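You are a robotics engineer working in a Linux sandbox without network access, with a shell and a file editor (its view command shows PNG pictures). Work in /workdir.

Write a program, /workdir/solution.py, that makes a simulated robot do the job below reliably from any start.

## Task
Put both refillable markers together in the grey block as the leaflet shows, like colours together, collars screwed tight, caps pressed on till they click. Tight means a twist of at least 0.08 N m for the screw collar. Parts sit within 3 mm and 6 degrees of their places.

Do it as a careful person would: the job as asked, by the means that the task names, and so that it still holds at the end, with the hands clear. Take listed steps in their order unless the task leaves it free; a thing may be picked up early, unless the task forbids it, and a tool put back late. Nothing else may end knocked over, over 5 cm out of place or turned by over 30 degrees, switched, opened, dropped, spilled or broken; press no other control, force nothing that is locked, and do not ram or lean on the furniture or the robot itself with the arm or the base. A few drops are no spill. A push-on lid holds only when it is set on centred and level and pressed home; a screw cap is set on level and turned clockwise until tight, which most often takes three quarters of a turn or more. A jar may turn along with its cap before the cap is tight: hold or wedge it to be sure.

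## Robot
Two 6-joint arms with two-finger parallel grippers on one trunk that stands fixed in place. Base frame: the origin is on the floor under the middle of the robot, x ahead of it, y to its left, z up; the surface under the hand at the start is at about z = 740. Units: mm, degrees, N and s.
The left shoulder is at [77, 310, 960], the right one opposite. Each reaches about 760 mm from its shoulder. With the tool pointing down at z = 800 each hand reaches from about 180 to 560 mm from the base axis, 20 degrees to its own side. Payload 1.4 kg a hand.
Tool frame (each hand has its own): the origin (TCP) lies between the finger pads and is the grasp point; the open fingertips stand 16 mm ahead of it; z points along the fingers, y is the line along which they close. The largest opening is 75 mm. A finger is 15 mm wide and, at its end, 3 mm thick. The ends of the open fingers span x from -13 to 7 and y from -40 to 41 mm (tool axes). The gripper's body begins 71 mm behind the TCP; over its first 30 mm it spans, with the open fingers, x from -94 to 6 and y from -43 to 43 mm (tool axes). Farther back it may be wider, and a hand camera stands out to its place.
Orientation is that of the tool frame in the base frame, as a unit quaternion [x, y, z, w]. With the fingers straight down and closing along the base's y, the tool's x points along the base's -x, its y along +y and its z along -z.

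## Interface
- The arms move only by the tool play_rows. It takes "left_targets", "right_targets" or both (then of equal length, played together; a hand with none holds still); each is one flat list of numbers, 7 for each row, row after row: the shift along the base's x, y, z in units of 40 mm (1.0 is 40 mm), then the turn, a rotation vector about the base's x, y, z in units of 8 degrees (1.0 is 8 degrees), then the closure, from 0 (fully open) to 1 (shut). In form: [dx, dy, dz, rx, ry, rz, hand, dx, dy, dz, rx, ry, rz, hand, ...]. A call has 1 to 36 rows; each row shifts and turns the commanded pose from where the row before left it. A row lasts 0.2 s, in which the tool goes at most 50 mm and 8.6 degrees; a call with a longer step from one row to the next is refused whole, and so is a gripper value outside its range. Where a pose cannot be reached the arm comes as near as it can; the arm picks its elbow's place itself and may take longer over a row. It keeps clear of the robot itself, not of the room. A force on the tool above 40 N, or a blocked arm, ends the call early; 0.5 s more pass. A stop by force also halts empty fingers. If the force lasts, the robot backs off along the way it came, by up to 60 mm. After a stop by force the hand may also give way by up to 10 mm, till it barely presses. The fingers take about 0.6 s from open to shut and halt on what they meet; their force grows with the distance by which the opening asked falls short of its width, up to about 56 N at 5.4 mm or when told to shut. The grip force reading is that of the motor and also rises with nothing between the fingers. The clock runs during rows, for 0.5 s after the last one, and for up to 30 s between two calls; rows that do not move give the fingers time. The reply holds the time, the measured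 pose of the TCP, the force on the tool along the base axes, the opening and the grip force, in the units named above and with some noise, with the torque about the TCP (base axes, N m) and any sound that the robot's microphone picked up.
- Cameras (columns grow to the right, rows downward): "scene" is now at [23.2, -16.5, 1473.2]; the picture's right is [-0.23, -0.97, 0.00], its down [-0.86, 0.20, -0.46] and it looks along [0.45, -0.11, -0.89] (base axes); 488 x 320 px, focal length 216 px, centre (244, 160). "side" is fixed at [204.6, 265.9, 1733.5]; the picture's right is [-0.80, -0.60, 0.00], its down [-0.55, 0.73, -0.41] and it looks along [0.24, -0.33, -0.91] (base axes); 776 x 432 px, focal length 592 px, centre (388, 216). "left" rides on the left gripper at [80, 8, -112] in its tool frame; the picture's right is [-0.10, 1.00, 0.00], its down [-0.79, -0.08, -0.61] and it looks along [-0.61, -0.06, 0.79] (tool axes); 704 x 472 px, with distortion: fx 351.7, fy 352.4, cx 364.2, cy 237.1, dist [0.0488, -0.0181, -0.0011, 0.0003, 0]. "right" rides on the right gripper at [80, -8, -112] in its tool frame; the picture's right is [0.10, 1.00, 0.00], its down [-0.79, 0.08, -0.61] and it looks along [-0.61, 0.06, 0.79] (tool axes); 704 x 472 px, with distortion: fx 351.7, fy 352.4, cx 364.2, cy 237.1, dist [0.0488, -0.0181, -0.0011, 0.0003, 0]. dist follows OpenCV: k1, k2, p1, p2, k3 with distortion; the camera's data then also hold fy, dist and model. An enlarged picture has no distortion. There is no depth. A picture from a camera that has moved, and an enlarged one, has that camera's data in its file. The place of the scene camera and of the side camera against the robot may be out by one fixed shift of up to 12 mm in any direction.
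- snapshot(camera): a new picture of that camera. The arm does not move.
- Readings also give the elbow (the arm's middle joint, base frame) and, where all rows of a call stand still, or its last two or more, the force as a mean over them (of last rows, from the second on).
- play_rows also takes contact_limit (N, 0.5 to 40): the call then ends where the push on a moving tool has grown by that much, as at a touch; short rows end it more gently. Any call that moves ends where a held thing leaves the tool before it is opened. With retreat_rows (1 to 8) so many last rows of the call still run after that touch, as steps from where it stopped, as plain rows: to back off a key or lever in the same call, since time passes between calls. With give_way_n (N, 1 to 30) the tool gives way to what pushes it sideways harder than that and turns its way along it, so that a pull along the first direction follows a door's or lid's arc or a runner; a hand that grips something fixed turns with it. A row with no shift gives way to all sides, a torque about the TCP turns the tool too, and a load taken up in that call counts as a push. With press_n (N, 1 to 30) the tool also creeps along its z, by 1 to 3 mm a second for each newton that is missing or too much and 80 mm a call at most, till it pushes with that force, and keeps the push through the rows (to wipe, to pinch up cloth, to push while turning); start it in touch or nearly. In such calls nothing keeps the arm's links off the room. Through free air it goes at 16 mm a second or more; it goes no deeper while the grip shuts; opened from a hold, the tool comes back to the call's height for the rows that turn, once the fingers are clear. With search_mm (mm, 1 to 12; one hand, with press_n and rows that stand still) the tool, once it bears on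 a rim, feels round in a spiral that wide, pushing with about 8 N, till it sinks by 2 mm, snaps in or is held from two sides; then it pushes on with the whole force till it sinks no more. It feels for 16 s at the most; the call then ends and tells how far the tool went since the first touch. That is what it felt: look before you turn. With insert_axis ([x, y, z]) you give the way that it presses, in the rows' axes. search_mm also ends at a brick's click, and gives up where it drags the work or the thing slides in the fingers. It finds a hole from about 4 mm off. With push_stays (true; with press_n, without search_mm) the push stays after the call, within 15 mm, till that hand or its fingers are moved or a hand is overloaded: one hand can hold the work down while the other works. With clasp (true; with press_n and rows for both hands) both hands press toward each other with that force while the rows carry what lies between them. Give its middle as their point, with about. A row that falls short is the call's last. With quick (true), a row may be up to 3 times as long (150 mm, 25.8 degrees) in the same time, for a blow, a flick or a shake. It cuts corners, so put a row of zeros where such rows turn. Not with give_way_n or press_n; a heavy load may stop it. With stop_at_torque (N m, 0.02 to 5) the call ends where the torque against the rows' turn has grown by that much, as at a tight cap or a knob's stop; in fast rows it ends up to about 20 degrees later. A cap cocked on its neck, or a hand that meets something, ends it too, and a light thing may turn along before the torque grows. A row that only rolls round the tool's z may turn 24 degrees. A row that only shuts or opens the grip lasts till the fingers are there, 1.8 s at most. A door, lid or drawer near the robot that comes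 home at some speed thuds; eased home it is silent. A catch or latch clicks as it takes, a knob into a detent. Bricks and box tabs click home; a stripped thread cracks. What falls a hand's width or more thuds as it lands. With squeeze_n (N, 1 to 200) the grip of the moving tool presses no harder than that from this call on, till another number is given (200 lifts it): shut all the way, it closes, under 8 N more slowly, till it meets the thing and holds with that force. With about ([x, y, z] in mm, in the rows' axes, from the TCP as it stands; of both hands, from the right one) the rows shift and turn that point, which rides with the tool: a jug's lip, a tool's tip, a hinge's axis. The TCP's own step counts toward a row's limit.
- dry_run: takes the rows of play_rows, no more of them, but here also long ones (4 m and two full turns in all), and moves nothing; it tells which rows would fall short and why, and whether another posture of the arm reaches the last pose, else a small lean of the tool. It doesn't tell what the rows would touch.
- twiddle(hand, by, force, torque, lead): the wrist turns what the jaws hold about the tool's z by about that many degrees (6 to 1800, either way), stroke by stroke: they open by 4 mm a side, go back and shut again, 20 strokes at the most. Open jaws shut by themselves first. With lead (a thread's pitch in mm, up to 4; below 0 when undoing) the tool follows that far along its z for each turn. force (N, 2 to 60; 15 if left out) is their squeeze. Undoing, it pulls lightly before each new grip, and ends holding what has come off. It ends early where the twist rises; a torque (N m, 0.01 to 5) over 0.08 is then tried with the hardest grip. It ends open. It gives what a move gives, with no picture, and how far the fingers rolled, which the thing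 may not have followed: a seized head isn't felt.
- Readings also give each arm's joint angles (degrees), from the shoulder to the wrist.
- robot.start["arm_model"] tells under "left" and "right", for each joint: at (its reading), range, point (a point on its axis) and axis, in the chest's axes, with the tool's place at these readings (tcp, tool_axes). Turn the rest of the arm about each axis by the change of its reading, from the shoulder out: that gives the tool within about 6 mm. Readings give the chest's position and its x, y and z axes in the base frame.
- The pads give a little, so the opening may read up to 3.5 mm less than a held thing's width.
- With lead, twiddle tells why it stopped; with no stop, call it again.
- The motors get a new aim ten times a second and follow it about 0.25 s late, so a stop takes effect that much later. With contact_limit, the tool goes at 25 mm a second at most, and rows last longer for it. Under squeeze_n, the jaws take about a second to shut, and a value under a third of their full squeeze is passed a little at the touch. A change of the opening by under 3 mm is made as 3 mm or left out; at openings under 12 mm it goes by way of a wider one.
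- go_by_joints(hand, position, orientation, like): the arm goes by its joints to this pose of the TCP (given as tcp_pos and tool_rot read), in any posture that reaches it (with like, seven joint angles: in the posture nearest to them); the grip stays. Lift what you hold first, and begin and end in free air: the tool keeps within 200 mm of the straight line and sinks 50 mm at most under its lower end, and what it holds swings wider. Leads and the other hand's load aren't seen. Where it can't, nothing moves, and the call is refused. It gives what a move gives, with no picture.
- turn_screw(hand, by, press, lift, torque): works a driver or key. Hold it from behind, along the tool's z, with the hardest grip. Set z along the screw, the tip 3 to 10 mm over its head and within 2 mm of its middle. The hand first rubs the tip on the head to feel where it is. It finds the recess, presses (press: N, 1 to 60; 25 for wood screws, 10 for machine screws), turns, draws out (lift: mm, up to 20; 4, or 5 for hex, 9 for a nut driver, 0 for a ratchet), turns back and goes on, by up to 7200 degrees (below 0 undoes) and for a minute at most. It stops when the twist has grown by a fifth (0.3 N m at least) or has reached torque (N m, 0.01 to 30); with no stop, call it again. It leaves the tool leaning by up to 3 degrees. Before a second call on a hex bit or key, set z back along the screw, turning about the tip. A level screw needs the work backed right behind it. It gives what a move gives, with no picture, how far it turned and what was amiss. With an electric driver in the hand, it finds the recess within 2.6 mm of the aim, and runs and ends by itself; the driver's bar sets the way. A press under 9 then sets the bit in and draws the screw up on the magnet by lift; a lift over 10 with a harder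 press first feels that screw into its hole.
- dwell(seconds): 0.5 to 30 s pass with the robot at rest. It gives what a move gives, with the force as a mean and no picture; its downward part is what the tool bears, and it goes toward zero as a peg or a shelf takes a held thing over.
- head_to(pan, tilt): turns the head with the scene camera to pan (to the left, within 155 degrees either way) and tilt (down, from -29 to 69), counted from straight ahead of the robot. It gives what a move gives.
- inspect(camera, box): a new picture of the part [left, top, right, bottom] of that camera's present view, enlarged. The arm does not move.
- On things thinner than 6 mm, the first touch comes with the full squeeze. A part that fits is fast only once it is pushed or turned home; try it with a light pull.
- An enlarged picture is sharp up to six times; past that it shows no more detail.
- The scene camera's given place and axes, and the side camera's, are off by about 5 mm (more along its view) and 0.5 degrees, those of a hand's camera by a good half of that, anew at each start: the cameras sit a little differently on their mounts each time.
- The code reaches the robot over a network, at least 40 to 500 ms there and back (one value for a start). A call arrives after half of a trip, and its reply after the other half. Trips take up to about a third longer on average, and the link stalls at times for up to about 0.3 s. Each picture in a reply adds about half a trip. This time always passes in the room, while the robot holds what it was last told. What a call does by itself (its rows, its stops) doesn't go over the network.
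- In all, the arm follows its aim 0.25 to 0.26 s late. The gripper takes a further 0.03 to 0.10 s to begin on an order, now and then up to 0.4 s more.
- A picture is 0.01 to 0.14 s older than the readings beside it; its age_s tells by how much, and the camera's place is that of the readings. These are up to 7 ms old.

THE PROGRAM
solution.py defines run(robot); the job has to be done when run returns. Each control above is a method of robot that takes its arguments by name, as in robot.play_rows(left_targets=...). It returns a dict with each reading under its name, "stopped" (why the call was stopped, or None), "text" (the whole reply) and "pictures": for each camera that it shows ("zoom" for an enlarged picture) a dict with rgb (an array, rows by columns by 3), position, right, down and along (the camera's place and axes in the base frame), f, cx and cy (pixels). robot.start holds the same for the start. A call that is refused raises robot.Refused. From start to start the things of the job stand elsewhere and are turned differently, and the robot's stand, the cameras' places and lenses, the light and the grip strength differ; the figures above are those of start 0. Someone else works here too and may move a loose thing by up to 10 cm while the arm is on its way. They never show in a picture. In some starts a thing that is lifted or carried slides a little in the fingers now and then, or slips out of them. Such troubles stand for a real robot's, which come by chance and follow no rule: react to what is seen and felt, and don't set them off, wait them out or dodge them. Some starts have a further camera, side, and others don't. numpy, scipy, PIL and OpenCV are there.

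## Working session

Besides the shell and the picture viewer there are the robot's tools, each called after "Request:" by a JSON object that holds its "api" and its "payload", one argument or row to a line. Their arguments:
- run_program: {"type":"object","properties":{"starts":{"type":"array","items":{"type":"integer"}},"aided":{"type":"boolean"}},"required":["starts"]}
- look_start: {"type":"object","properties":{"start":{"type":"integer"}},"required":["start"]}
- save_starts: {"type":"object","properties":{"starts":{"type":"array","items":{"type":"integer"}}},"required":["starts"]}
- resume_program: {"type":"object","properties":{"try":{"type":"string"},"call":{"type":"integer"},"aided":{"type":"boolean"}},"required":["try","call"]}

Start 0 reads:
time: 0.0
left_tcp_pos: [272.0, 450.7, 973.5]
left_tool_rot: [-0.002, 1.0, 0.005, 0.0]
left_wrist_force: [0.6, 0.6, 0.3]
left_moment: [0.01, 0.0, -0.02]
left_opening: 75.0
left_grasp_force: 0.1
left_joint angles: [-30.2, 5.2, 0.0, 100.7, 73.9, 90.5, -30.0]
left_elbow: [97.9, 321.8, 1223.1]
right_tcp_pos: [343.4, -195.0, 973.6]
right_tool_rot: [-0.001, 1.0, 0.002, 0.001]
right_wrist_force: [0.3, 0.0, -0.4]
right_moment: [-0.01, -0.02, -0.01]
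right_opening: 75.0
right_grasp_force: 0.0
right_joint angles: [17.7, 15.6, 0.0, 88.2, 76.0, 89.8, 17.6]
right_elbow: [147.0, -272.0, 1213.9]
chest position: [0.1, -0.0, 960.1]
chest axes: [[1.0, 0.0, 0.0], [0.0, 1.0, 0.0], [0.0, 0.0, 1.0]]
head pan, tilt: [-13.4, 62.3]
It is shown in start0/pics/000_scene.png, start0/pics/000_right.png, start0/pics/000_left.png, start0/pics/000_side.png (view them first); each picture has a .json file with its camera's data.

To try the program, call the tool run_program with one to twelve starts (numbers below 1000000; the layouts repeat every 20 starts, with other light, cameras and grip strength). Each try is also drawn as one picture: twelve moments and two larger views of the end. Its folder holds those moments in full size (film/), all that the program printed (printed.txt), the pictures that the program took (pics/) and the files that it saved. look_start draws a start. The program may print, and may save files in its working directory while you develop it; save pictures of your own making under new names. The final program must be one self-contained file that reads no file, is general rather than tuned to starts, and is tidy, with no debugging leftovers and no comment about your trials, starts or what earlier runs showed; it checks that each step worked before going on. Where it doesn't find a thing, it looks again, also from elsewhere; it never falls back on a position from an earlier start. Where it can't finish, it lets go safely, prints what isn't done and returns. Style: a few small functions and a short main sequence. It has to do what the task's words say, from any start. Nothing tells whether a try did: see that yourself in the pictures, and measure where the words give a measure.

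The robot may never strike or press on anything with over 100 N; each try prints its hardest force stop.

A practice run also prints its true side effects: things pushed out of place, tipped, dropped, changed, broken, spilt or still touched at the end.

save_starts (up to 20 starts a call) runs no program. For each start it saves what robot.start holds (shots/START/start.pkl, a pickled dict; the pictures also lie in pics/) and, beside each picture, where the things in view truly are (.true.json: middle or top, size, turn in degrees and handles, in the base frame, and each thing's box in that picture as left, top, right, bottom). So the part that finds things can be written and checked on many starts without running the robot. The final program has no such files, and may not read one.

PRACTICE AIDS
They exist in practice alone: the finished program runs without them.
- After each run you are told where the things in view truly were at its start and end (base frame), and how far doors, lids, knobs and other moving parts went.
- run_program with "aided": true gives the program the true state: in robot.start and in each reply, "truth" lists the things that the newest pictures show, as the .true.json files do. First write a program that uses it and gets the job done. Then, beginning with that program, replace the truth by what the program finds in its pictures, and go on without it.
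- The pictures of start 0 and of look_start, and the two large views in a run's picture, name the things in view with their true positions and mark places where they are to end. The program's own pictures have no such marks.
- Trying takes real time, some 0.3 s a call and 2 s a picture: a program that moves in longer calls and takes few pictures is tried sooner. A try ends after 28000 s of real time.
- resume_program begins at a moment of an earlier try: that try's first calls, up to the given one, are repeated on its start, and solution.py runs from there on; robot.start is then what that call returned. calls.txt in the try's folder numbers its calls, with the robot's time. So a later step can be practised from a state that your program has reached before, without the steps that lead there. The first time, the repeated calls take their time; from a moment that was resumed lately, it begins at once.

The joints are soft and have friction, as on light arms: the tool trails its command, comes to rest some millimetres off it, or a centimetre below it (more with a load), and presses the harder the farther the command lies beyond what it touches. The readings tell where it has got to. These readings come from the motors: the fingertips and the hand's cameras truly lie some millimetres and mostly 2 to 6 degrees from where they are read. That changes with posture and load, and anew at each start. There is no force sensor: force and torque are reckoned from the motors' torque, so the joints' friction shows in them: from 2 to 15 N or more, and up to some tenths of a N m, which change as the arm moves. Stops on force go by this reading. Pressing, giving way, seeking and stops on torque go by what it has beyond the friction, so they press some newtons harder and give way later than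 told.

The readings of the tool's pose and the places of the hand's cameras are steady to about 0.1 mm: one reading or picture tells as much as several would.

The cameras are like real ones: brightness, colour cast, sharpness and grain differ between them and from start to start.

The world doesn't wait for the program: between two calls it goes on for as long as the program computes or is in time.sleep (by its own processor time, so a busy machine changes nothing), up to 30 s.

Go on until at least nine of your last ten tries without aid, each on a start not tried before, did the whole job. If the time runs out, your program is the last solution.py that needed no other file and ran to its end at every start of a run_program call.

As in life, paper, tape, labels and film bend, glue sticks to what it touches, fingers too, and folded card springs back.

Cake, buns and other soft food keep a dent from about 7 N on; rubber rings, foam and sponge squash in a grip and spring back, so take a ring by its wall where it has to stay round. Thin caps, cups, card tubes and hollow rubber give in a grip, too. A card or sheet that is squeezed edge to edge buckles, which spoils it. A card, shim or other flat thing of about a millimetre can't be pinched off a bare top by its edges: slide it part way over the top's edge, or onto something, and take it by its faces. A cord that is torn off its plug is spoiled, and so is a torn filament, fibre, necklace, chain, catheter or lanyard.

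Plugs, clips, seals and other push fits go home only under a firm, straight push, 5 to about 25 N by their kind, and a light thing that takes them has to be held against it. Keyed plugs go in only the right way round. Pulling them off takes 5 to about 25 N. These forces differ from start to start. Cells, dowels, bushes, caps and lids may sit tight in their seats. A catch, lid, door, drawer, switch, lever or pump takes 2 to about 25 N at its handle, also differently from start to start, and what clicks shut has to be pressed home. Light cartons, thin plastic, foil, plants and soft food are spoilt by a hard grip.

```bash
cd /workdir; ls -laR . | head -50; for f in start0/pics/*.json; do echo $f; cat $f; echo; done; nproc; python3 -c "import cv2, scipy, numpy; print(cv2.__version__, scipy.__version__, numpy.__version__)"
```

```text
.:
total 16
drwxr-xr-x  4 agent agent 4096 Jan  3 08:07 .
drwxr-xr-x 22 root  root  4096 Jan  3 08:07 ..
drwxr-xr-x  2 agent agent 4096 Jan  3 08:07 pics
drwxr-xr-x  3 agent agent 4096 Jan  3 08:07 start0

./pics:
total 8
drwxr-xr-x 2 agent agent 4096 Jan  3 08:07 .
drwxr-xr-x 4 agent agent 4096 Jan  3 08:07 ..

./start0:
total 12
drwxr-xr-x 3 agent agent 4096 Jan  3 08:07 .
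drwxr-xr-x 4 agent agent 4096 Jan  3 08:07 ..
drwxr-xr-x 2 agent agent 4096 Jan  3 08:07 pics

./start0/pics:
total 1532
drwxr-xr-x 2 agent agent   4096 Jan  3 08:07 .
drwxr-xr-x 3 agent agent   4096 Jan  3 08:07 ..
-rw-r--r-- 1 agent agent    275 Jan  1  1970 000_left.json
-rw-r--r-- 1 agent agent 360579 Jan  1  1970 000_left.png
-rw-r--r-- 1 agent agent    275 Jan  1  1970 000_right.json
-rw-r--r-- 1 agent agent 457408 Jan  1  1970 000_right.png
-rw-r--r-- 1 agent agent    196 Jan  1  1970 000_scene.json
-rw-r--r-- 1 agent agent 246181 Jan  1  1970 000_scene.png
-rw-r--r-- 1 agent agent    197 Jan  1  1970 000_side.json
-rw-r--r-- 1 agent agent 469672 Jan  1  1970 000_side.png
start0/pics/000_left.json
{"position": [192.0, 456.9, 1084.6], "right": [0.095, 0.9954, 0.0107], "down": [0.7877, -0.0817, 0.6106], "along": [0.6087, -0.0495, -0.7919], "f": 351.7, "cx": 364.2, "cy": 237.1, "fy": 352.4, "dist": [0.0488, -0.0181, -0.0011, 0.0003, 0], "model": "radial", "age_s": 0.041}
start0/pics/000_right.json
{"position": [262.1, -203.4, 1085.3], "right": [-0.0978, 0.9952, 0.0053], "down": [0.787, 0.0741, 0.6125], "along": [0.6091, 0.0641, -0.7904], "f": 351.7, "cx": 364.2, "cy": 237.1, "fy": 352.4, "dist": [0.0488, -0.0181, -0.0011, 0.0003, 0], "model": "radial", "age_s": 0.047}
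start0/pics/000_scene.json
{"position": [23.2, -16.5, 1473.2], "right": [-0.2311, -0.9729, 0.0], "down": [-0.8617, 0.2046, -0.4644], "along": [0.4518, -0.1073, -0.8856], "f": 215.9, "cx": 244.0, "cy": 160.0, "age_s": 0.046}
start0/pics/000_side.json
{"position": [204.6, 265.9, 1733.5], "right": [-0.8017, -0.5978, 0.0], "down": [-0.5454, 0.7314, -0.4095], "along": [0.2448, -0.3283, -0.9123], "f": 591.6, "cx": 388.0, "cy": 216.0, "age_s": 0.027}
2
4.12.0 1.16.1 2.3.5
```

View /workdir/start0/pics/000_scene.png

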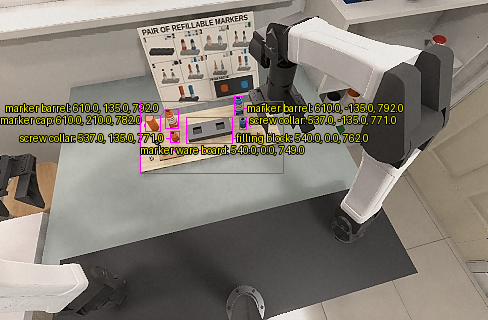

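View /workdir/start0/pics/000_right.png

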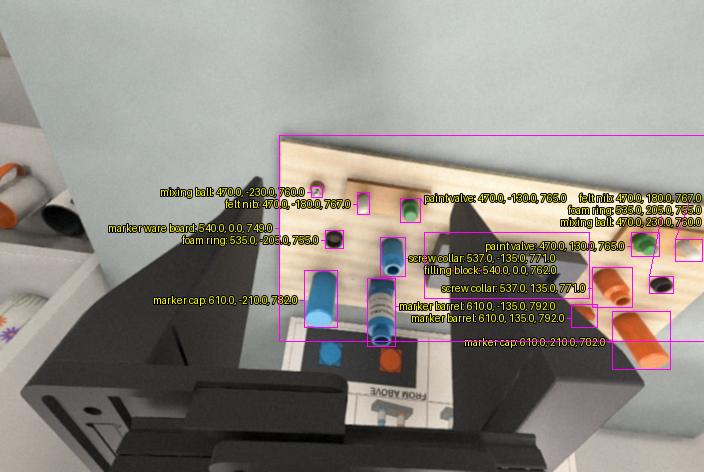

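View /workdir/start0/pics/000_left.png

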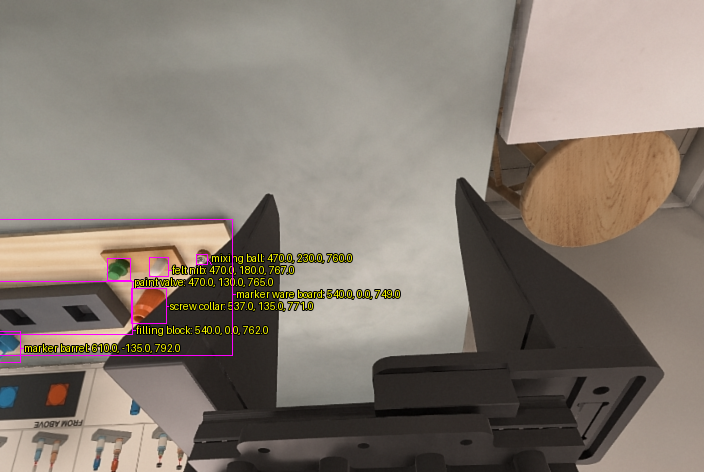

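View /workdir/start0/pics/000_side.png

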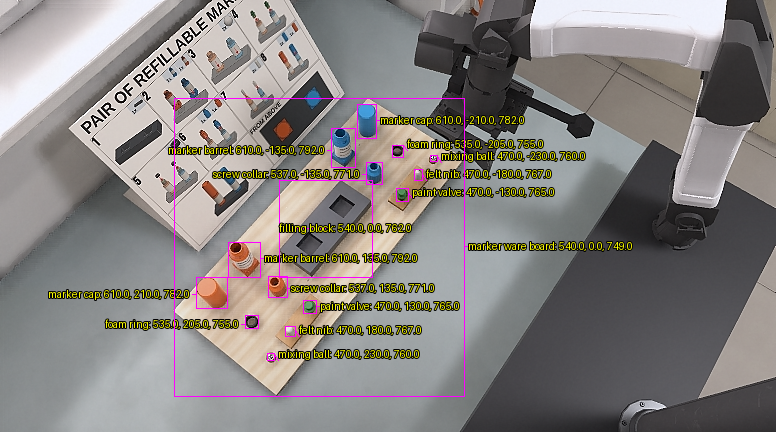

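Request:
{"api": "save_starts", "payload": {
  "starts": [0,1,2,3,4,5,6,7,8,9,10,11,12,13,14,15,16,17,18,19]
}}

```text
shots/0: start.pkl, pics/000_scene.true.json, pics/000_right.true.json, pics/000_left.true.json, pics/000_side.true.json
shots/1: start.pkl, pics/000_scene.true.json, pics/000_right.true.json, pics/000_left.true.json, pics/000_side.true.json
shots/2: start.pkl, pics/000_scene.true.json, pics/000_right.true.json, pics/000_left.true.json, pics/000_side.true.json
shots/3: start.pkl, pics/000_scene.true.json, pics/000_right.true.json, pics/000_left.true.json, pics/000_side.true.json
shots/4: start.pkl, pics/000_scene.true.json, pics/000_right.true.json, pics/000_left.true.json, pics/000_side.true.json
shots/5: start.pkl, pics/000_scene.true.json, pics/000_right.true.json, pics/000_left.true.json, pics/000_side.true.json
shots/6: start.pkl, pics/000_scene.true.json, pics/000_right.true.json, pics/000_left.true.json, pics/000_side.true.json
shots/7: start.pkl, pics/000_scene.true.json, pics/000_right.true.json, pics/000_left.true.json, pics/000_side.true.json
shots/8: start.pkl, pics/000_scene.true.json, pics/000_right.true.json, pics/000_left.true.json, pics/000_side.true.json
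shots/9: start.pkl, pics/000_scene.true.json, pics/000_right.true.json, pics/000_left.true.json, pics/000_side.true.json
shots/10: start.pkl, pics/000_scene.true.json, pics/000_right.true.json, pics/000_left.true.json, pics/000_side.true.json
shots/11: start.pkl, pics/000_scene.true.json, pics/000_right.true.json, pics/000_left.true.json, pics/000_side.true.json
shots/12: start.pkl, pics/000_scene.true.json, pics/000_right.true.json, pics/000_left.true.json, pics/000_side.true.json
shots/13: start.pkl, pics/000_scene.true.json, pics/000_right.true.json, pics/000_left.true.json, pics/000_side.true.json
shots/14: start.pkl, pics/000_scene.true.json, pics/000_right.true.json, pics/000_left.true.json, pics/000_side.true.json
shots/15: start.pkl, pics/000_scene.true.json, pics/000_right.true.json, pics/000_left.true.json, pics/000_side.true.json
shots/16: start.pkl, pics/000_scene.true.json, pics/000_right.true.json, pics/000_left.true.json, pics/000_side.true.json
shots/17: start.pkl, pics/000_scene.true.json, pics/000_right.true.json, pics/000_left.true.json, pics/000_side.true.json
shots/18: start.pkl, pics/000_scene.true.json, pics/000_right.true.json, pics/000_left.true.json, pics/000_side.true.json
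shots/19: start.pkl, pics/000_scene.true.json, pics/000_right.true.json, pics/000_left.true.json, pics/000_side.true.json
```

```bash
cd /workdir; ls shots shots/0 shots/0/pics; cat shots/0/pics/*side*.true.json
```

```text
shots:
0
1
10
11
12
13
14
15
16
17
18
19
2
3
4
5
6
7
8
9

shots/0:
pics
start.pkl

shots/0/pics:
000_left.json
000_left.png
000_left.true.json
000_right.json
000_right.png
000_right.true.json
000_scene.json
000_scene.png
000_scene.true.json
000_side.json
000_side.png
000_side.true.json
{"time_s": 0.0, "things": [{"name": "marker barrel", "centre": [610.0, 135.0, 792.0], "size": [32.0, 32.0, 84.0], "yaw": -90.0, "tilt": 0, "foot_top_z": [750.0, 834.0], "box": [228, 242, 260, 277]}, {"name": "mixing ball", "centre": [470.0, 230.0, 760.0], "size": [12.0, 12.0, 12.0], "yaw": -90.0, "tilt": 0, "foot_top_z": [754.0, 766.0], "box": [267, 353, 274, 360]}, {"name": "paint valve", "centre": [470.0, 130.0, 765.0], "size": [21.0, 21.0, 31.0], "yaw": -90.0, "tilt": 0, "foot_top_z": [750.0, 781.0], "box": [303, 300, 316, 313]}, {"name": "foam ring", "centre": [535.0, 205.0, 755.0], "size": [21.0, 21.0, 10.0], "yaw": -90.0, "tilt": 0, "foot_top_z": [750.0, 760.0], "box": [245, 315, 258, 328]}, {"name": "felt nib", "centre": [470.0, 180.0, 767.0], "size": [12.0, 12.0, 33.0], "yaw": -90.0, "tilt": 0, "foot_top_z": [750.0, 783.0], "box": [285, 326, 295, 336]}, {"name": "marker barrel", "centre": [610.0, -135.0, 792.0], "size": [32.0, 32.0, 84.0], "yaw": -90.0, "tilt": 0, "foot_top_z": [750.0, 834.0], "box": [331, 128, 355, 167]}, {"name": "mixing ball", "centre": [470.0, -230.0, 760.0], "size": [12.0, 12.0, 12.0], "yaw": -90.0, "tilt": 0, "foot_top_z": [754.0, 766.0], "box": [430, 155, 437, 161]}, {"name": "paint valve", "centre": [470.0, -130.0, 765.0], "size": [21.0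, 21.0, 31.0], "yaw": -90.0, "tilt": 0, "foot_top_z": [750.0, 781.0], "box": [396, 188, 408, 201]}, {"name": "foam ring", "centre": [535.0, -205.0, 755.0], "size": [21.0, 21.0, 10.0], "yaw": -90.0, "tilt": 0, "foot_top_z": [750.0, 760.0], "box": [392, 145, 403, 157]}, {"name": "felt nib", "centre": [470.0, -180.0, 767.0], "size": [12.0, 12.0, 33.0], "yaw": -90.0, "tilt": 0, "foot_top_z": [750.0, 783.0], "box": [414, 169, 422, 180]}, {"name": "screw collar", "centre": [537.0, 135.0, 771.0], "size": [28.0, 28.0, 42.0], "yaw": -90.0, "tilt": 0, "foot_top_z": [750.0, 792.0], "box": [268, 276, 287, 297]}, {"name": "marker cap", "centre": [610.0, 210.0, 782.0], "size": [34.0, 34.0, 65.0], "yaw": -90.0, "tilt": 0, "foot_top_z": [750.0, 815.0], "box": [196, 277, 227, 308]}, {"name": "screw collar", "centre": [537.0, -135.0, 771.0], "size": [28.0, 28.0, 42.0], "yaw": -90.0, "tilt": 0, "foot_top_z": [750.0, 792.0], "box": [366, 162, 382, 184]}, {"name": "marker cap", "centre": [610.0, -210.0, 782.0], "size": [34.0, 34.0, 65.0], "yaw": -90.0, "tilt": 0, "foot_top_z": [750.0, 815.0], "box": [357, 104, 376, 138]}, {"name": "filling block", "centre": [540.0, 0.0, 762.0], "size": [170.0, 70.0, 24.0], "yaw": -90.0, "tilt": 0, "foot_top_z": [750.0, 774.0], "box": [279, 180, 372, 277]}, {"name": "marker ware board", "centre": [540.0, 0.0, 749.0], "size": [540.0, 230.0, 18.0], "yaw": -90.0, "tilt": 0, "foot_top_z": [740.0, 758.0], "box": [174, 98, 464, 396]}]}
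```

```bash
cd /workdir; cat > t1.py <<'E'
import json,pickle,glob,numpy as np
for s in range(20):
    st=pickle.load(open(f'shots/{s}/start.pkl','rb'))
    th={}
    for f in glob.glob(f'shots/{s}/pics/*.true.json'):
        for t in json.load(open(f))['things']:
            th[(t['name'],tuple(t['centre']))]=t
    b=[t for t in th.values() if 'board' in t['name']][0]
    print('START',s,list(st['pictures']),'board',b['centre'],b['yaw'],b['size'],b['foot_top_z'],'L',st['left_tcp_pos'],'R',st['right_tcp_pos'],st['chest position'],st['head pan, tilt'])
    a=np.radians(b['yaw']+90);R=np.array([[np.cos(a),np.sin(a)],[-np.sin(a),np.cos(a)]])
    for k,t in sorted(th.items()):
        p=R@(np.array(t['centre'][:2])-b['centre'][:2])
        print('    ',t['name'],p.round(0),t['size'],t['yaw']-b['yaw'],np.array(t['foot_top_z'])-b['foot_top_z'][0], [k for k in t if k not in ('name','centre','size','yaw','tilt','foot_top_z','box')])
E
python3 t1.py > t1.txt; grep START t1.txt; head -70 t1.txt
python3 - <<'E'
import pickle
st=pickle.load(open('/workdir/shots/0/start.pkl','rb'))
for k,v in st.items():
    if k!='pictures': print(k,v)
for k,v in st['pictures'].items(): print(k,{a:b for a,b in v.items() if a!='rgb'})
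E
```

```text
START 0 ['scene', 'right', 'left', 'side'] board [540.0, 0.0, 749.0] -90.0 [540.0, 230.0, 18.0] [740.0, 758.0] L [272.0, 450.7, 973.5] R [343.4, -195.0, 973.6] [0.1, -0.0, 960.1] [-13.4, 62.3]
START 1 ['scene', 'right', 'left', 'side'] board [540.0, 0.0, 749.0] -90.0 [540.0, 230.0, 18.0] [740.0, 758.0] L [271.8, 450.7, 972.5] R [345.6, -193.8, 973.4] [-0.1, 0.1, 959.9] [-13.0, 53.9]
START 0 ['scene', 'right', 'left', 'side'] board [540.0, 0.0, 749.0] -90.0 [540.0, 230.0, 18.0] [740.0, 758.0] L [272.0, 450.7, 973.5] R [343.4, -195.0, 973.6] [0.1, -0.0, 960.1] [-13.4, 62.3]
     felt nib [ -70. -180.] [12.0, 12.0, 33.0] 0.0 [10. 43.] []
     felt nib [-70. 180.] [12.0, 12.0, 33.0] 0.0 [10. 43.] []
     filling block [0. 0.] [170.0, 70.0, 24.0] 0.0 [10. 34.] []
     foam ring [  -5. -205.] [21.0, 21.0, 10.0] 0.0 [10. 20.] []
     foam ring [ -5. 205.] [21.0, 21.0, 10.0] 0.0 [10. 20.] []
     marker barrel [  70. -135.] [32.0, 32.0, 84.0] 0.0 [10. 94.] []
     marker barrel [ 70. 135.] [32.0, 32.0, 84.0] 0.0 [10. 94.] []
     marker cap [  70. -210.] [34.0, 34.0, 65.0] 0.0 [10. 75.] []
     marker cap [ 70. 210.] [34.0, 34.0, 65.0] 0.0 [10. 75.] []
     marker ware board [0. 0.] [540.0, 230.0, 18.0] 0.0 [ 0. 18.] []
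     mixing ball [ -70. -230.] [12.0, 12.0, 12.0] 0.0 [14. 26.] []
     mixing ball [-70. 230.] [12.0, 12.0, 12.0] 0.0 [14. 26.] []
     paint valve [ -70. -130.] [21.0, 21.0, 31.0] 0.0 [10. 41.] []
     paint valve [-70. 130.] [21.0, 21.0, 31.0] 0.0 [10. 41.] []
     screw collar [  -3. -135.] [28.0, 28.0, 42.0] 0.0 [10. 52.] []
     screw collar [ -3. 135.] [28.0, 28.0, 42.0] 0.0 [10. 52.] []
START 1 ['scene', 'right', 'left', 'side'] board [540.0, 0.0, 749.0] -90.0 [540.0, 230.0, 18.0] [740.0, 758.0] L [271.8, 450.7, 972.5] R [345.6, -193.8, 973.4] [-0.1, 0.1, 959.9] [-13.0, 53.9]
     felt nib [ -70. -180.] [12.0, 12.0, 33.0] 0.0 [10. 43.] []
     felt nib [-70. 180.] [12.0, 12.0, 33.0] 0.0 [10. 43.] []
     filling block [0. 0.] [170.0, 70.0, 24.0] 0.0 [10. 34.] []
     foam ring [  -5. -205.] [21.0, 21.0, 10.0] 0.0 [10. 20.] []
     foam ring [ -5. 205.] [21.0, 21.0, 10.0] 0.0 [10. 20.] []
     marker barrel [  70. -135.] [32.0, 32.0, 84.0] 0.0 [10. 94.] []
     marker barrel [ 70. 135.] [32.0, 32.0, 84.0] 0.0 [10. 94.] []
     marker cap [  70. -210.] [34.0, 34.0, 65.0] 0.0 [10. 75.] []
     marker cap [ 70. 210.] [34.0, 34.0, 65.0] 0.0 [10. 75.] []
     marker ware board [0. 0.] [540.0, 230.0, 18.0] 0.0 [ 0. 18.] []
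     mixing ball [ -70. -230.] [12.0, 12.0, 12.0] 0.0 [14. 26.] []
     mixing ball [-70. 230.] [12.0, 12.0, 12.0] 0.0 [14. 26.] []
     paint valve [ -70. -130.] [21.0, 21.0, 31.0] 0.0 [10. 41.] []
     paint valve [-70. 130.] [21.0, 21.0, 31.0] 0.0 [10. 41.] []
     screw collar [  -3. -135.] [28.0, 28.0, 42.0] 0.0 [10. 52.] []
     screw collar [ -3. 135.] [28.0, 28.0, 42.0] 0.0 [10. 52.] []
stopped None
text time: 0.0
left_tcp_pos: [272.0, 450.7, 973.5]
left_tool_rot: [-0.002, 1.0, 0.005, 0.0]
left_wrist_force: [0.6, 0.6, 0.3]
left_moment: [0.01, 0.0, -0.02]
left_opening: 75.0
left_grasp_force: 0.1
left_joint angles: [-30.2, 5.2, 0.0, 100.7, 73.9, 90.5, -30.0]
left_elbow: [97.9, 321.8, 1223.1]
right_tcp_pos: [343.4, -195.0, 973.6]
right_tool_rot: [-0.001, 1.0, 0.002, 0.001]
right_wrist_force: [0.3, 0.0, -0.4]
right_moment: [-0.01, -0.02, -0.01]
right_opening: 75.0
right_grasp_force: 0.0
right_joint angles: [17.7, 15.6, 0.0, 88.2, 76.0, 89.8, 17.6]
right_elbow: [147.0, -272.0, 1213.9]
chest position: [0.1, -0.0, 960.1]
chest axes: [[1.0, 0.0, 0.0], [0.0, 1.0, 0.0], [0.0, 0.0, 1.0]]
head pan, tilt: [-13.4, 62.3]
time 0.0
left_tcp_pos [272.0, 450.7, 973.5]
left_tool_rot [-0.002, 1.0, 0.005, 0.0]
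left_wrist_force [0.6, 0.6, 0.3]
left_moment [0.01, 0.0, -0.02]
left_opening 75.0
left_grasp_force 0.1
left_joint angles [-30.2, 5.2, 0.0, 100.7, 73.9, 90.5, -30.0]
left_elbow [97.9, 321.8, 1223.1]
right_tcp_pos [343.4, -195.0, 973.6]
right_tool_rot [-0.001, 1.0, 0.002, 0.001]
right_wrist_force [0.3, 0.0, -0.4]
right_moment [-0.01, -0.02, -0.01]
right_opening 75.0
right_grasp_force 0.0
right_joint angles [17.7, 15.6, 0.0, 88.2, 76.0, 89.8, 17.6]
right_elbow [147.0, -272.0, 1213.9]
chest position [0.1, -0.0, 960.1]
chest axes [[1.0, 0.0, 0.0], [0.0, 1.0, 0.0], [0.0, 0.0, 1.0]]
head pan, tilt [-13.4, 62.3]
arm_model {'left': {'at': [-30.23, 5.15, 0.0, 100.68, 73.86, 90.46, -30.02], 'range': [[-148.0, 173.0], [-88.0, 118.0], [0.0, 0.0], [2.0, 175.0], [-88.0, 88.0], [2.0, 178.0], [-118.0, 118.0]], 'point': [[60.0, 300.0, -40.9], [77.3, 310.0, 0.0], [77.3, 310.0, 0.0], [97.8, 322.0, 262.9], [315.6, 448.9, 253.8], [350.0, 469.0, 180.0], [315.9, 449.5, 144.5]], 'axis': [[0.0, 0.0, -1.0], [-0.5035, 0.864, 0.0], [0.0, 0.0, 0.0], [-0.5035, 0.864, 0.0], [-0.5035, 0.864, 0.0], [0.864, 0.5035, 0.0053], [-0.0005, -0.0097, 1.0]], 'slides': [False, False, False, False, False, False, False], 'tcp': [272.0, 450.6, 13.5], 'tool_axes': [[-1.0, -0.0036, -0.0005], [-0.0036, 0.9999, 0.0097], [0.0005, 0.0097, -1.0]]}, 'right': {'at': [17.71, 15.62, 0.0, 88.19, 76.05, 89.8, 17.62], 'range': [[-148.0, 173.0], [-88.0, 118.0], [0.0, 0.0], [2.0, 175.0], [-88.0, 88.0], [2.0, 178.0], [-118.0, 118.0]], 'point': [[60.0, -300.0, -40.9], [79.0, -293.9, 0.0], [79.0, -293.9, 0.0], [146.7, -272.3, 254.3], [387.0, -195.5, 254.1], [424.8, -183.5, 180.2], [387.3, -195.3, 144.8]], 'axis': [[0.0, 0.0, 1.0], [-0.3043, 0.9526, 0.0], [0.0, 0.0, 0.0], [-0.3043, 0.9526, 0.0], [-0.3043, 0.9526, 0.0], [-0.9526, -0.3043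, -0.0025], [0.0013, 0.0041, -1.0]], 'slides': [False, False, False, False, False, False, False], 'tcp': [343.4, -194.9, 13.7], 'tool_axes': [[-1.0, -0.0017, -0.0013], [-0.0017, 1.0, 0.0041], [0.0013, 0.0041, -1.0]]}}
scene {'position': array([  23.2,  -16.5, 1473.2]), 'right': array([-0.2311, -0.9729,  0.    ]), 'down': array([-0.8617,  0.2046, -0.4644]), 'along': array([ 0.4518, -0.1073, -0.8856]), 'f': 215.9, 'cx': 244.0, 'cy': 160.0, 'age_s': 0.046}
right {'position': array([ 262.1, -203.4, 1085.3]), 'right': array([-0.0978,  0.9952,  0.0053]), 'down': array([0.787 , 0.0741, 0.6125]), 'along': array([ 0.6091,  0.0641, -0.7904]), 'f': 351.7, 'cx': 364.2, 'cy': 237.1, 'fy': 352.4, 'dist': array([ 0.0488, -0.0181, -0.0011,  0.0003,  0.    ]), 'model': 'radial', 'age_s': 0.047}
left {'position': array([ 192. ,  456.9, 1084.6]), 'right': array([0.095 , 0.9954, 0.0107]), 'down': array([ 0.7877, -0.0817,  0.6106]), 'along': array([ 0.6087, -0.0495, -0.7919]), 'f': 351.7, 'cx': 364.2, 'cy': 237.1, 'fy': 352.4, 'dist': array([ 0.0488, -0.0181, -0.0011,  0.0003,  0.    ]), 'model': 'radial', 'age_s': 0.041}
side {'position': array([ 204.6,  265.9, 1733.5]), 'right': array([-0.8017, -0.5978,  0.    ]), 'down': array([-0.5454,  0.7314, -0.4095]), 'along': array([ 0.2448, -0.3283, -0.9123]), 'f': 591.6, 'cx': 388.0, 'cy': 216.0, 'age_s': 0.027}Traceback (most recent call last):
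  File "/workdir/t1.py", line 8, in <module>
    b=[t for t in th.values() if 'board' in t['name']][0]
      ~~~~~~~~~~~~~~~~~~~~~~~~~~~~~~~~~~~~~~~~~~~~~~~~^^^
IndexError: list index out of range
```

```bash
cd /workdir; cat > t1.py <<'E'
import json,pickle,glob,numpy as np
for s in range(20):
    st=pickle.load(open(f'shots/{s}/start.pkl','rb'))
    th={}
    for f in glob.glob(f'shots/{s}/pics/*.true.json'):
        for t in json.load(open(f))['things']:
            th[(t['name'],tuple(t['centre']))]=t
    print('START',s,list(st['pictures']),'L',st['left_tcp_pos'],'R',st['right_tcp_pos'],st['chest position'],st['head pan, tilt'])
    print('   ',' | '.join(f"{t['name'].split()[-1]} {[int(c) for c in t['centre']]} {t['yaw']:.0f}" for k,t in sorted(th.items())))
    print('   ',set((t['name'].split()[-1],tuple(t['size'])) for t in th.values())-{('nib',(12,12,33)),('block',(170,70,24)),('ring',(21,21,10)),('barrel',(32,32,84)),('cap',(34,34,65)),('board',(540,230,18)),('ball',(12,12,12)),('valve',(21,21,31)),('collar',(28,28,42))})
    print('   ',{k:(v['rgb'].shape,v['f']) for k,v in st['pictures'].items()})
E
python3 t1.py; python3 - <<'E'
import cv2,numpy as np
ims=[cv2.resize(cv2.imread(f'/workdir/shots/{s}/pics/000_scene.png'),(488,320)) for s in range(20)]
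cv2.imwrite('/workdir/pics/m_scene.png',np.vstack([np.hstack(ims[i*4:i*4+4]) for i in range(5)]))
E
```

```text
START 0 ['scene', 'right', 'left', 'side'] L [272.0, 450.7, 973.5] R [343.4, -195.0, 973.6] [0.1, -0.0, 960.1] [-13.4, 62.3]
    nib [470, -180, 767] -90 | nib [470, 180, 767] -90 | block [540, 0, 762] -90 | ring [535, -205, 755] -90 | ring [535, 205, 755] -90 | barrel [610, -135, 792] -90 | barrel [610, 135, 792] -90 | cap [610, -210, 782] -90 | cap [610, 210, 782] -90 | board [540, 0, 749] -90 | ball [470, -230, 760] -90 | ball [470, 230, 760] -90 | valve [470, -130, 765] -90 | valve [470, 130, 765] -90 | collar [537, -135, 771] -90 | collar [537, 135, 771] -90
    set()
    {'scene': ((320, 488, 3), 215.9), 'right': ((472, 704, 3), 351.7), 'left': ((472, 704, 3), 351.7), 'side': ((432, 776, 3), 591.6)}
START 1 ['scene', 'right', 'left', 'side'] L [271.8, 450.7, 972.5] R [345.6, -193.8, 973.4] [-0.1, 0.1, 959.9] [-13.0, 53.9]
    nib [470, -180, 767] -90 | nib [470, 180, 767] -90 | block [540, 0, 762] -90 | ring [535, -205, 755] -90 | ring [535, 205, 755] -90 | barrel [610, -135, 792] -90 | barrel [610, 135, 792] -90 | cap [610, -210, 782] -90 | cap [610, 210, 782] -90 | board [540, 0, 749] -90 | ball [470, -230, 760] -90 | ball [470, 230, 760] -90 | valve [470, -130, 765] -90 | valve [470, 130, 765] -90 | collar [537, -135, 771] -90 | collar [537, 135, 771] -90
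    set()
    {'scene': ((320, 488, 3), 191.5), 'right': ((472, 704, 3), 351.7), 'left': ((472, 704, 3), 351.7), 'side': ((432, 776, 3), 593.5)}
START 2 ['scene', 'right', 'left', 'side'] L [271.4, 449.7, 972.3] R [250.1, -474.2, 1000.9] [-0.2, 0.0, 960.1] [13.6, 63.6]
    nib [470, -180, 767] -90 | nib [470, 180, 767] -90 | ring [535, -205, 755] -90 | ring [535, 205, 755] -90 | barrel [610, -135, 792] -90 | barrel [610, 135, 792] -90 | cap [610, -210, 782] -90 | cap [610, 210, 782] -90 | ball [470, -230, 760] -90 | ball [470, 230, 760] -90 | valve [470, -130, 765] -90 | valve [470, 130, 765] -90 | collar [537, -135, 771] -90 | collar [537, 135, 771] -90
    set()
    {'scene': ((320, 488, 3), 205.1), 'right': ((472, 704, 3), 351.7), 'left': ((472, 704, 3), 351.7), 'side': ((432, 776, 3), 511.1)}
START 3 ['scene', 'right', 'left', 'side'] L [269.5, 447.1, 972.4] R [250.4, -475.4, 972.7] [-0.2, 0.0, 960.1] [-3.6, 58.2]
    nib [470, -180, 767] -90 | nib [470, 180, 767] -90 | ring [535, -205, 755] -90 | ring [535, 205, 755] -90 | barrel [610, -135, 792] -90 | barrel [610, 135, 792] -90 | cap [610, -210, 782] -90 | cap [610, 210, 782] -90 | ball [470, -230, 760] -90 | ball [470, 230, 760] -90 | valve [470, -130, 765] -90 | valve [470, 130, 765] -90 | collar [537, -135, 771] -90 | collar [537, 135, 771] -90
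    set()
    {'scene': ((320, 488, 3), 228.5), 'right': ((472, 704, 3), 351.7), 'left': ((472, 704, 3), 351.7), 'side': ((432, 776, 3), 593.5)}
START 4 ['scene', 'right', 'left', 'side'] L [271.5, 450.0, 972.9] R [287.1, -169.7, 1020.9] [-0.2, 0.1, 960.1] [-0.6, 53.9]
    nib [470, -180, 767] -90 | nib [470, 180, 767] -90 | block [540, 0, 762] -90 | ring [535, -205, 755] -90 | ring [535, 205, 755] -90 | barrel [610, -135, 792] -90 | barrel [610, 135, 792] -90 | cap [610, -210, 782] -90 | cap [610, 210, 782] -90 | board [540, 0, 749] -90 | ball [470, -230, 760] -90 | ball [470, 230, 760] -90 | valve [470, -130, 765] -90 | valve [470, 130, 765] -90 | collar [537, -135, 771] -90 | collar [537, 135, 771] -90
    set()
    {'scene': ((320, 488, 3), 206.0), 'right': ((472, 704, 3), 351.7), 'left': ((472, 704, 3), 351.7), 'side': ((432, 776, 3), 593.5)}
START 5 ['scene', 'right', 'left', 'side'] L [269.7, 446.9, 971.2] R [288.3, -167.8, 1025.5] [-0.2, -0.2, 960.0] [4.5, 54.2]
    nib [470, -180, 767] -90 | nib [470, 180, 767] -90 | block [540, 0, 762] -90 | ring [535, -205, 755] -90 | ring [535, 205, 755] -90 | barrel [610, -135, 792] -90 | barrel [610, 135, 792] -90 | cap [610, -210, 782] -90 | cap [610, 210, 782] -90 | board [540, 0, 749] -90 | ball [470, -230, 760] -90 | ball [470, 230, 760] -90 | valve [470, -130, 765] -90 | valve [470, 130, 765] -90 | collar [537, -135, 771] -90 | collar [537, 135, 771] -90
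    set()
    {'scene': ((320, 488, 3), 199.0), 'right': ((472, 704, 3), 351.7), 'left': ((472, 704, 3), 351.7), 'side': ((432, 776, 3), 507.4)}
START 6 ['scene', 'right', 'left', 'side'] L [270.0, 447.2, 997.7] R [247.7, -471.7, 1014.6] [-0.1, -0.0, 960.2] [16.8, 52.7]
    nib [470, -180, 767] -90 | nib [470, 180, 767] -90 | ring [535, -205, 755] -90 | ring [535, 205, 755] -90 | barrel [610, -135, 792] -90 | barrel [610, 135, 792] -90 | cap [610, -210, 782] -90 | cap [610, 210, 782] -90 | valve [470, -130, 765] -90 | valve [470, 130, 765] -90 | collar [537, -135, 771] -90 | collar [537, 135, 771] -90
    set()
    {'scene': ((320, 488, 3), 207.0), 'right': ((472, 704, 3), 351.7), 'left': ((472, 704, 3), 351.7), 'side': ((432, 776, 3), 463.5)}
START 7 ['scene', 'right', 'left', 'side'] L [271.6, 449.7, 973.1] R [250.2, -474.9, 973.5] [-0.0, -0.0, 960.0] [7.0, 46.2]
    nib [470, -180, 767] -90 | nib [470, 180, 767] -90 | ring [535, -205, 755] -90 | ring [535, 205, 755] -90 | barrel [610, -135, 792] -90 | barrel [610, 135, 792] -90 | cap [610, -210, 782] -90 | cap [610, 210, 782] -90 | ball [470, -230, 760] -90 | ball [470, 230, 760] -90 | valve [470, -130, 765] -90 | valve [470, 130, 765] -90 | collar [537, -135, 771] -90 | collar [537, 135, 771] -90
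    set()
    {'scene': ((320, 488, 3), 230.5), 'right': ((472, 704, 3), 351.7), 'left': ((472, 704, 3), 351.7), 'side': ((432, 776, 3), 593.5)}
START 8 ['scene', 'right', 'left', 'side'] L [270.4, 447.8, 1024.0] R [250.0, -475.4, 972.8] [-0.1, -0.0, 959.9] [-6.7, 59.4]
    nib [470, -180, 767] -90 | nib [470, 180, 767] -90 | ring [535, -205, 755] -90 | ring [535, 205, 755] -90 | barrel [610, -135, 792] -90 | barrel [610, 135, 792] -90 | cap [610, -210, 782] -90 | cap [610, 210, 782] -90 | ball [470, 230, 760] -90 | valve [470, -130, 765] -90 | valve [470, 130, 765] -90 | collar [537, -135, 771] -90 | collar [537, 135, 771] -90
    set()
    {'scene': ((320, 488, 3), 215.5), 'right': ((472, 704, 3), 351.7), 'left': ((472, 704, 3), 351.7), 'side': ((432, 776, 3), 579.3)}
START 9 ['scene', 'right', 'left', 'side'] L [272.5, 450.0, 975.5] R [249.6, -475.4, 973.6] [0.1, -0.1, 960.1] [0.6, 55.2]
    nib [470, -180, 767] -90 | nib [470, 180, 767] -90 | ring [535, -205, 755] -90 | ring [535, 205, 755] -90 | barrel [610, -135, 792] -90 | barrel [610, 135, 792] -90 | cap [610, -210, 782] -90 | cap [610, 210, 782] -90 | ball [470, -230, 760] -90 | ball [470, 230, 760] -90 | valve [470, -130, 765] -90 | valve [470, 130, 765] -90 | collar [537, -135, 771] -90 | collar [537, 135, 771] -90
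    set()
    {'scene': ((320, 488, 3), 184.5), 'right': ((472, 704, 3), 351.7), 'left': ((472, 704, 3), 351.7), 'side': ((432, 776, 3), 593.5)}
START 10 ['scene', 'right', 'left', 'side'] L [272.1, 450.5, 973.4] R [286.3, -169.8, 1028.8] [-0.0, 0.2, 959.8] [-4.7, 54.9]
    nib [470, -180, 767] -90 | nib [470, 180, 767] -90 | block [540, 0, 762] -90 | ring [535, -205, 755] -90 | ring [535, 205, 755] -90 | barrel [610, -135, 792] -90 | barrel [610, 135, 792] -90 | cap [610, -210, 782] -90 | cap [610, 210, 782] -90 | board [540, 0, 749] -90 | ball [470, -230, 760] -90 | ball [470, 230, 760] -90 | valve [470, -130, 765] -90 | valve [470, 130, 765] -90 | collar [537, -135, 771] -90 | collar [537, 135, 771] -90
    set()
    {'scene': ((320, 488, 3), 241.6), 'right': ((472, 704, 3), 351.7), 'left': ((472, 704, 3), 351.7), 'side': ((432, 776, 3), 538.5)}
START 11 ['scene', 'right', 'left', 'side'] L [269.7, 447.4, 1025.2] R [249.7, -474.4, 997.9] [0.0, 0.0, 960.0] [-8.0, 54.6]
    nib [470, -180, 767] -90 | nib [470, 180, 767] -90 | ring [535, -205, 755] -90 | ring [535, 205, 755] -90 | barrel [610, -135, 792] -90 | barrel [610, 135, 792] -90 | cap [610, -210, 782] -90 | cap [610, 210, 782] -90 | ball [470, -230, 760] -90 | ball [470, 230, 760] -90 | valve [470, -130, 765] -90 | valve [470, 130, 765] -90 | collar [537, -135, 771] -90 | collar [537, 135, 771] -90
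    set()
    {'scene': ((320, 488, 3), 190.6), 'right': ((472, 704, 3), 351.7), 'left': ((472, 704, 3), 351.7), 'side': ((432, 776, 3), 575.3)}
START 12 ['scene', 'right', 'left', 'side'] L [270.8, 448.1, 1023.7] R [250.6, -475.1, 972.5] [0.0, 0.1, 959.9] [-1.9, 55.8]
    nib [470, -180, 767] -90 | nib [470, 180, 767] -90 | ring [535, -205, 755] -90 | ring [535, 205, 755] -90 | barrel [610, -135, 792] -90 | barrel [610, 135, 792] -90 | cap [610, -210, 782] -90 | cap [610, 210, 782] -90 | ball [470, -230, 760] -90 | ball [470, 230, 760] -90 | valve [470, -130, 765] -90 | valve [470, 130, 765] -90 | collar [537, -135, 771] -90 | collar [537, 135, 771] -90
    set()
    {'scene': ((320, 488, 3), 193.4), 'right': ((472, 704, 3), 351.7), 'left': ((472, 704, 3), 351.7), 'side': ((432, 776, 3), 550.9)}
START 13 ['scene', 'right', 'left', 'side'] L [268.0, 447.1, 969.5] R [343.7, -194.9, 973.5] [-0.0, 0.1, 960.1] [10.9, 52.8]
    nib [470, -180, 767] -90 | nib [470, 180, 767] -90 | block [540, 0, 762] -90 | ring [535, -205, 755] -90 | ring [535, 205, 755] -90 | barrel [610, -135, 792] -90 | barrel [610, 135, 792] -90 | cap [610, -210, 782] -90 | cap [610, 210, 782] -90 | board [540, 0, 749] -90 | ball [470, -230, 760] -90 | ball [470, 230, 760] -90 | valve [470, -130, 765] -90 | valve [470, 130, 765] -90 | collar [537, -135, 771] -90 | collar [537, 135, 771] -90
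    set()
    {'scene': ((320, 488, 3), 232.3), 'right': ((472, 704, 3), 351.7), 'left': ((472, 704, 3), 351.7), 'side': ((432, 776, 3), 542.7)}
START 14 ['scene', 'right', 'left', 'side'] L [270.0, 447.2, 995.1] R [250.1, -475.5, 973.9] [-0.1, 0.1, 960.0] [-4.2, 63.9]
    nib [470, -180, 767] -90 | nib [470, 180, 767] -90 | ring [535, -205, 755] -90 | ring [535, 205, 755] -90 | barrel [610, -135, 792] -90 | barrel [610, 135, 792] -90 | cap [610, -210, 782] -90 | cap [610, 210, 782] -90 | ball [470, -230, 760] -90 | ball [470, 230, 760] -90 | valve [470, -130, 765] -90 | valve [470, 130, 765] -90 | collar [537, -135, 771] -90 | collar [537, 135, 771] -90
    set()
    {'scene': ((320, 488, 3), 241.9), 'right': ((472, 704, 3), 351.7), 'left': ((472, 704, 3), 351.7), 'side': ((432, 776, 3), 411.5)}
START 15 ['scene', 'right', 'left', 'side'] L [269.9, 446.9, 971.4] R [341.0, -198.9, 973.7] [0.0, 0.1, 959.9] [-17.3, 58.1]
    nib [470, -180, 767] -90 | nib [470, 180, 767] -90 | block [540, 0, 762] -90 | ring [535, -205, 755] -90 | ring [535, 205, 755] -90 | barrel [610, -135, 792] -90 | barrel [610, 135, 792] -90 | cap [610, -210, 782] -90 | cap [610, 210, 782] -90 | board [540, 0, 749] -90 | ball [470, -230, 760] -90 | ball [470, 230, 760] -90 | valve [470, -130, 765] -90 | valve [470, 130, 765] -90 | collar [537, -135, 771] -90 | collar [537, 135, 771] -90
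    set()
    {'scene': ((320, 488, 3), 187.8), 'right': ((472, 704, 3), 351.7), 'left': ((472, 704, 3), 351.7), 'side': ((432, 776, 3), 593.5)}
START 16 ['scene', 'right', 'left', 'side'] L [269.4, 446.8, 1017.6] R [249.7, -474.9, 972.1] [0.0, 0.0, 960.0] [10.0, 54.5]
    nib [470, -180, 767] -90 | nib [470, 180, 767] -90 | ring [535, -205, 755] -90 | ring [535, 205, 755] -90 | barrel [610, -135, 792] -90 | barrel [610, 135, 792] -90 | cap [610, -210, 782] -90 | cap [610, 210, 782] -90 | ball [470, 230, 760] -90 | valve [470, -130, 765] -90 | valve [470, 130, 765] -90 | collar [537, -135, 771] -90 | collar [537, 135, 771] -90
    set()
    {'scene': ((320, 488, 3), 218.5), 'right': ((472, 704, 3), 351.7), 'left': ((472, 704, 3), 351.7), 'side': ((432, 776, 3), 581.7)}
START 17 ['scene', 'right', 'left', 'side'] L [270.5, 448.8, 972.8] R [340.1, -199.9, 973.6] [-0.1, -0.2, 960.0] [-15.5, 54.3]
    nib [470, -180, 767] -90 | nib [470, 180, 767] -90 | block [540, 0, 762] -90 | ring [535, -205, 755] -90 | ring [535, 205, 755] -90 | barrel [610, -135, 792] -90 | barrel [610, 135, 792] -90 | cap [610, -210, 782] -90 | cap [610, 210, 782] -90 | board [540, 0, 749] -90 | ball [470, -230, 760] -90 | ball [470, 230, 760] -90 | valve [470, -130, 765] -90 | valve [470, 130, 765] -90 | collar [537, -135, 771] -90 | collar [537, 135, 771] -90
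    set()
    {'scene': ((320, 488, 3), 227.9), 'right': ((472, 704, 3), 351.7), 'left': ((472, 704, 3), 351.7), 'side': ((432, 776, 3), 593.5)}
START 18 ['scene', 'right', 'left', 'side'] L [270.5, 449.0, 972.0] R [294.5, -157.1, 1004.0] [-0.1, -0.1, 959.9] [-19.7, 51.8]
    nib [470, -180, 767] -90 | nib [470, 180, 767] -90 | block [540, 0, 762] -90 | ring [535, -205, 755] -90 | ring [535, 205, 755] -90 | barrel [610, -135, 792] -90 | barrel [610, 135, 792] -90 | cap [610, -210, 782] -90 | cap [610, 210, 782] -90 | board [540, 0, 749] -90 | ball [470, -230, 760] -90 | ball [470, 230, 760] -90 | valve [470, -130, 765] -90 | valve [470, 130, 765] -90 | collar [537, -135, 771] -90 | collar [537, 135, 771] -90
    set()
    {'scene': ((320, 488, 3), 206.6), 'right': ((472, 704, 3), 351.7), 'left': ((472, 704, 3), 351.7), 'side': ((432, 776, 3), 593.5)}
START 19 ['scene', 'right', 'left', 'side'] L [272.2, 450.9, 973.3] R [248.5, -473.4, 971.2] [0.2, -0.1, 960.0] [20.2, 60.5]
    nib [470, -180, 767] -90 | nib [470, 180, 767] -90 | ring [535, -205, 755] -90 | ring [535, 205, 755] -90 | barrel [610, -135, 792] -90 | barrel [610, 135, 792] -90 | cap [610, -210, 782] -90 | cap [610, 210, 782] -90 | valve [470, -130, 765] -90 | valve [470, 130, 765] -90 | collar [537, -135, 771] -90 | collar [537, 135, 771] -90
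    set()
    {'scene': ((320, 488, 3), 193.9), 'right': ((472, 704, 3), 351.7), 'left': ((472, 704, 3), 351.7), 'side': ((432, 776, 3), 462.9)}
```

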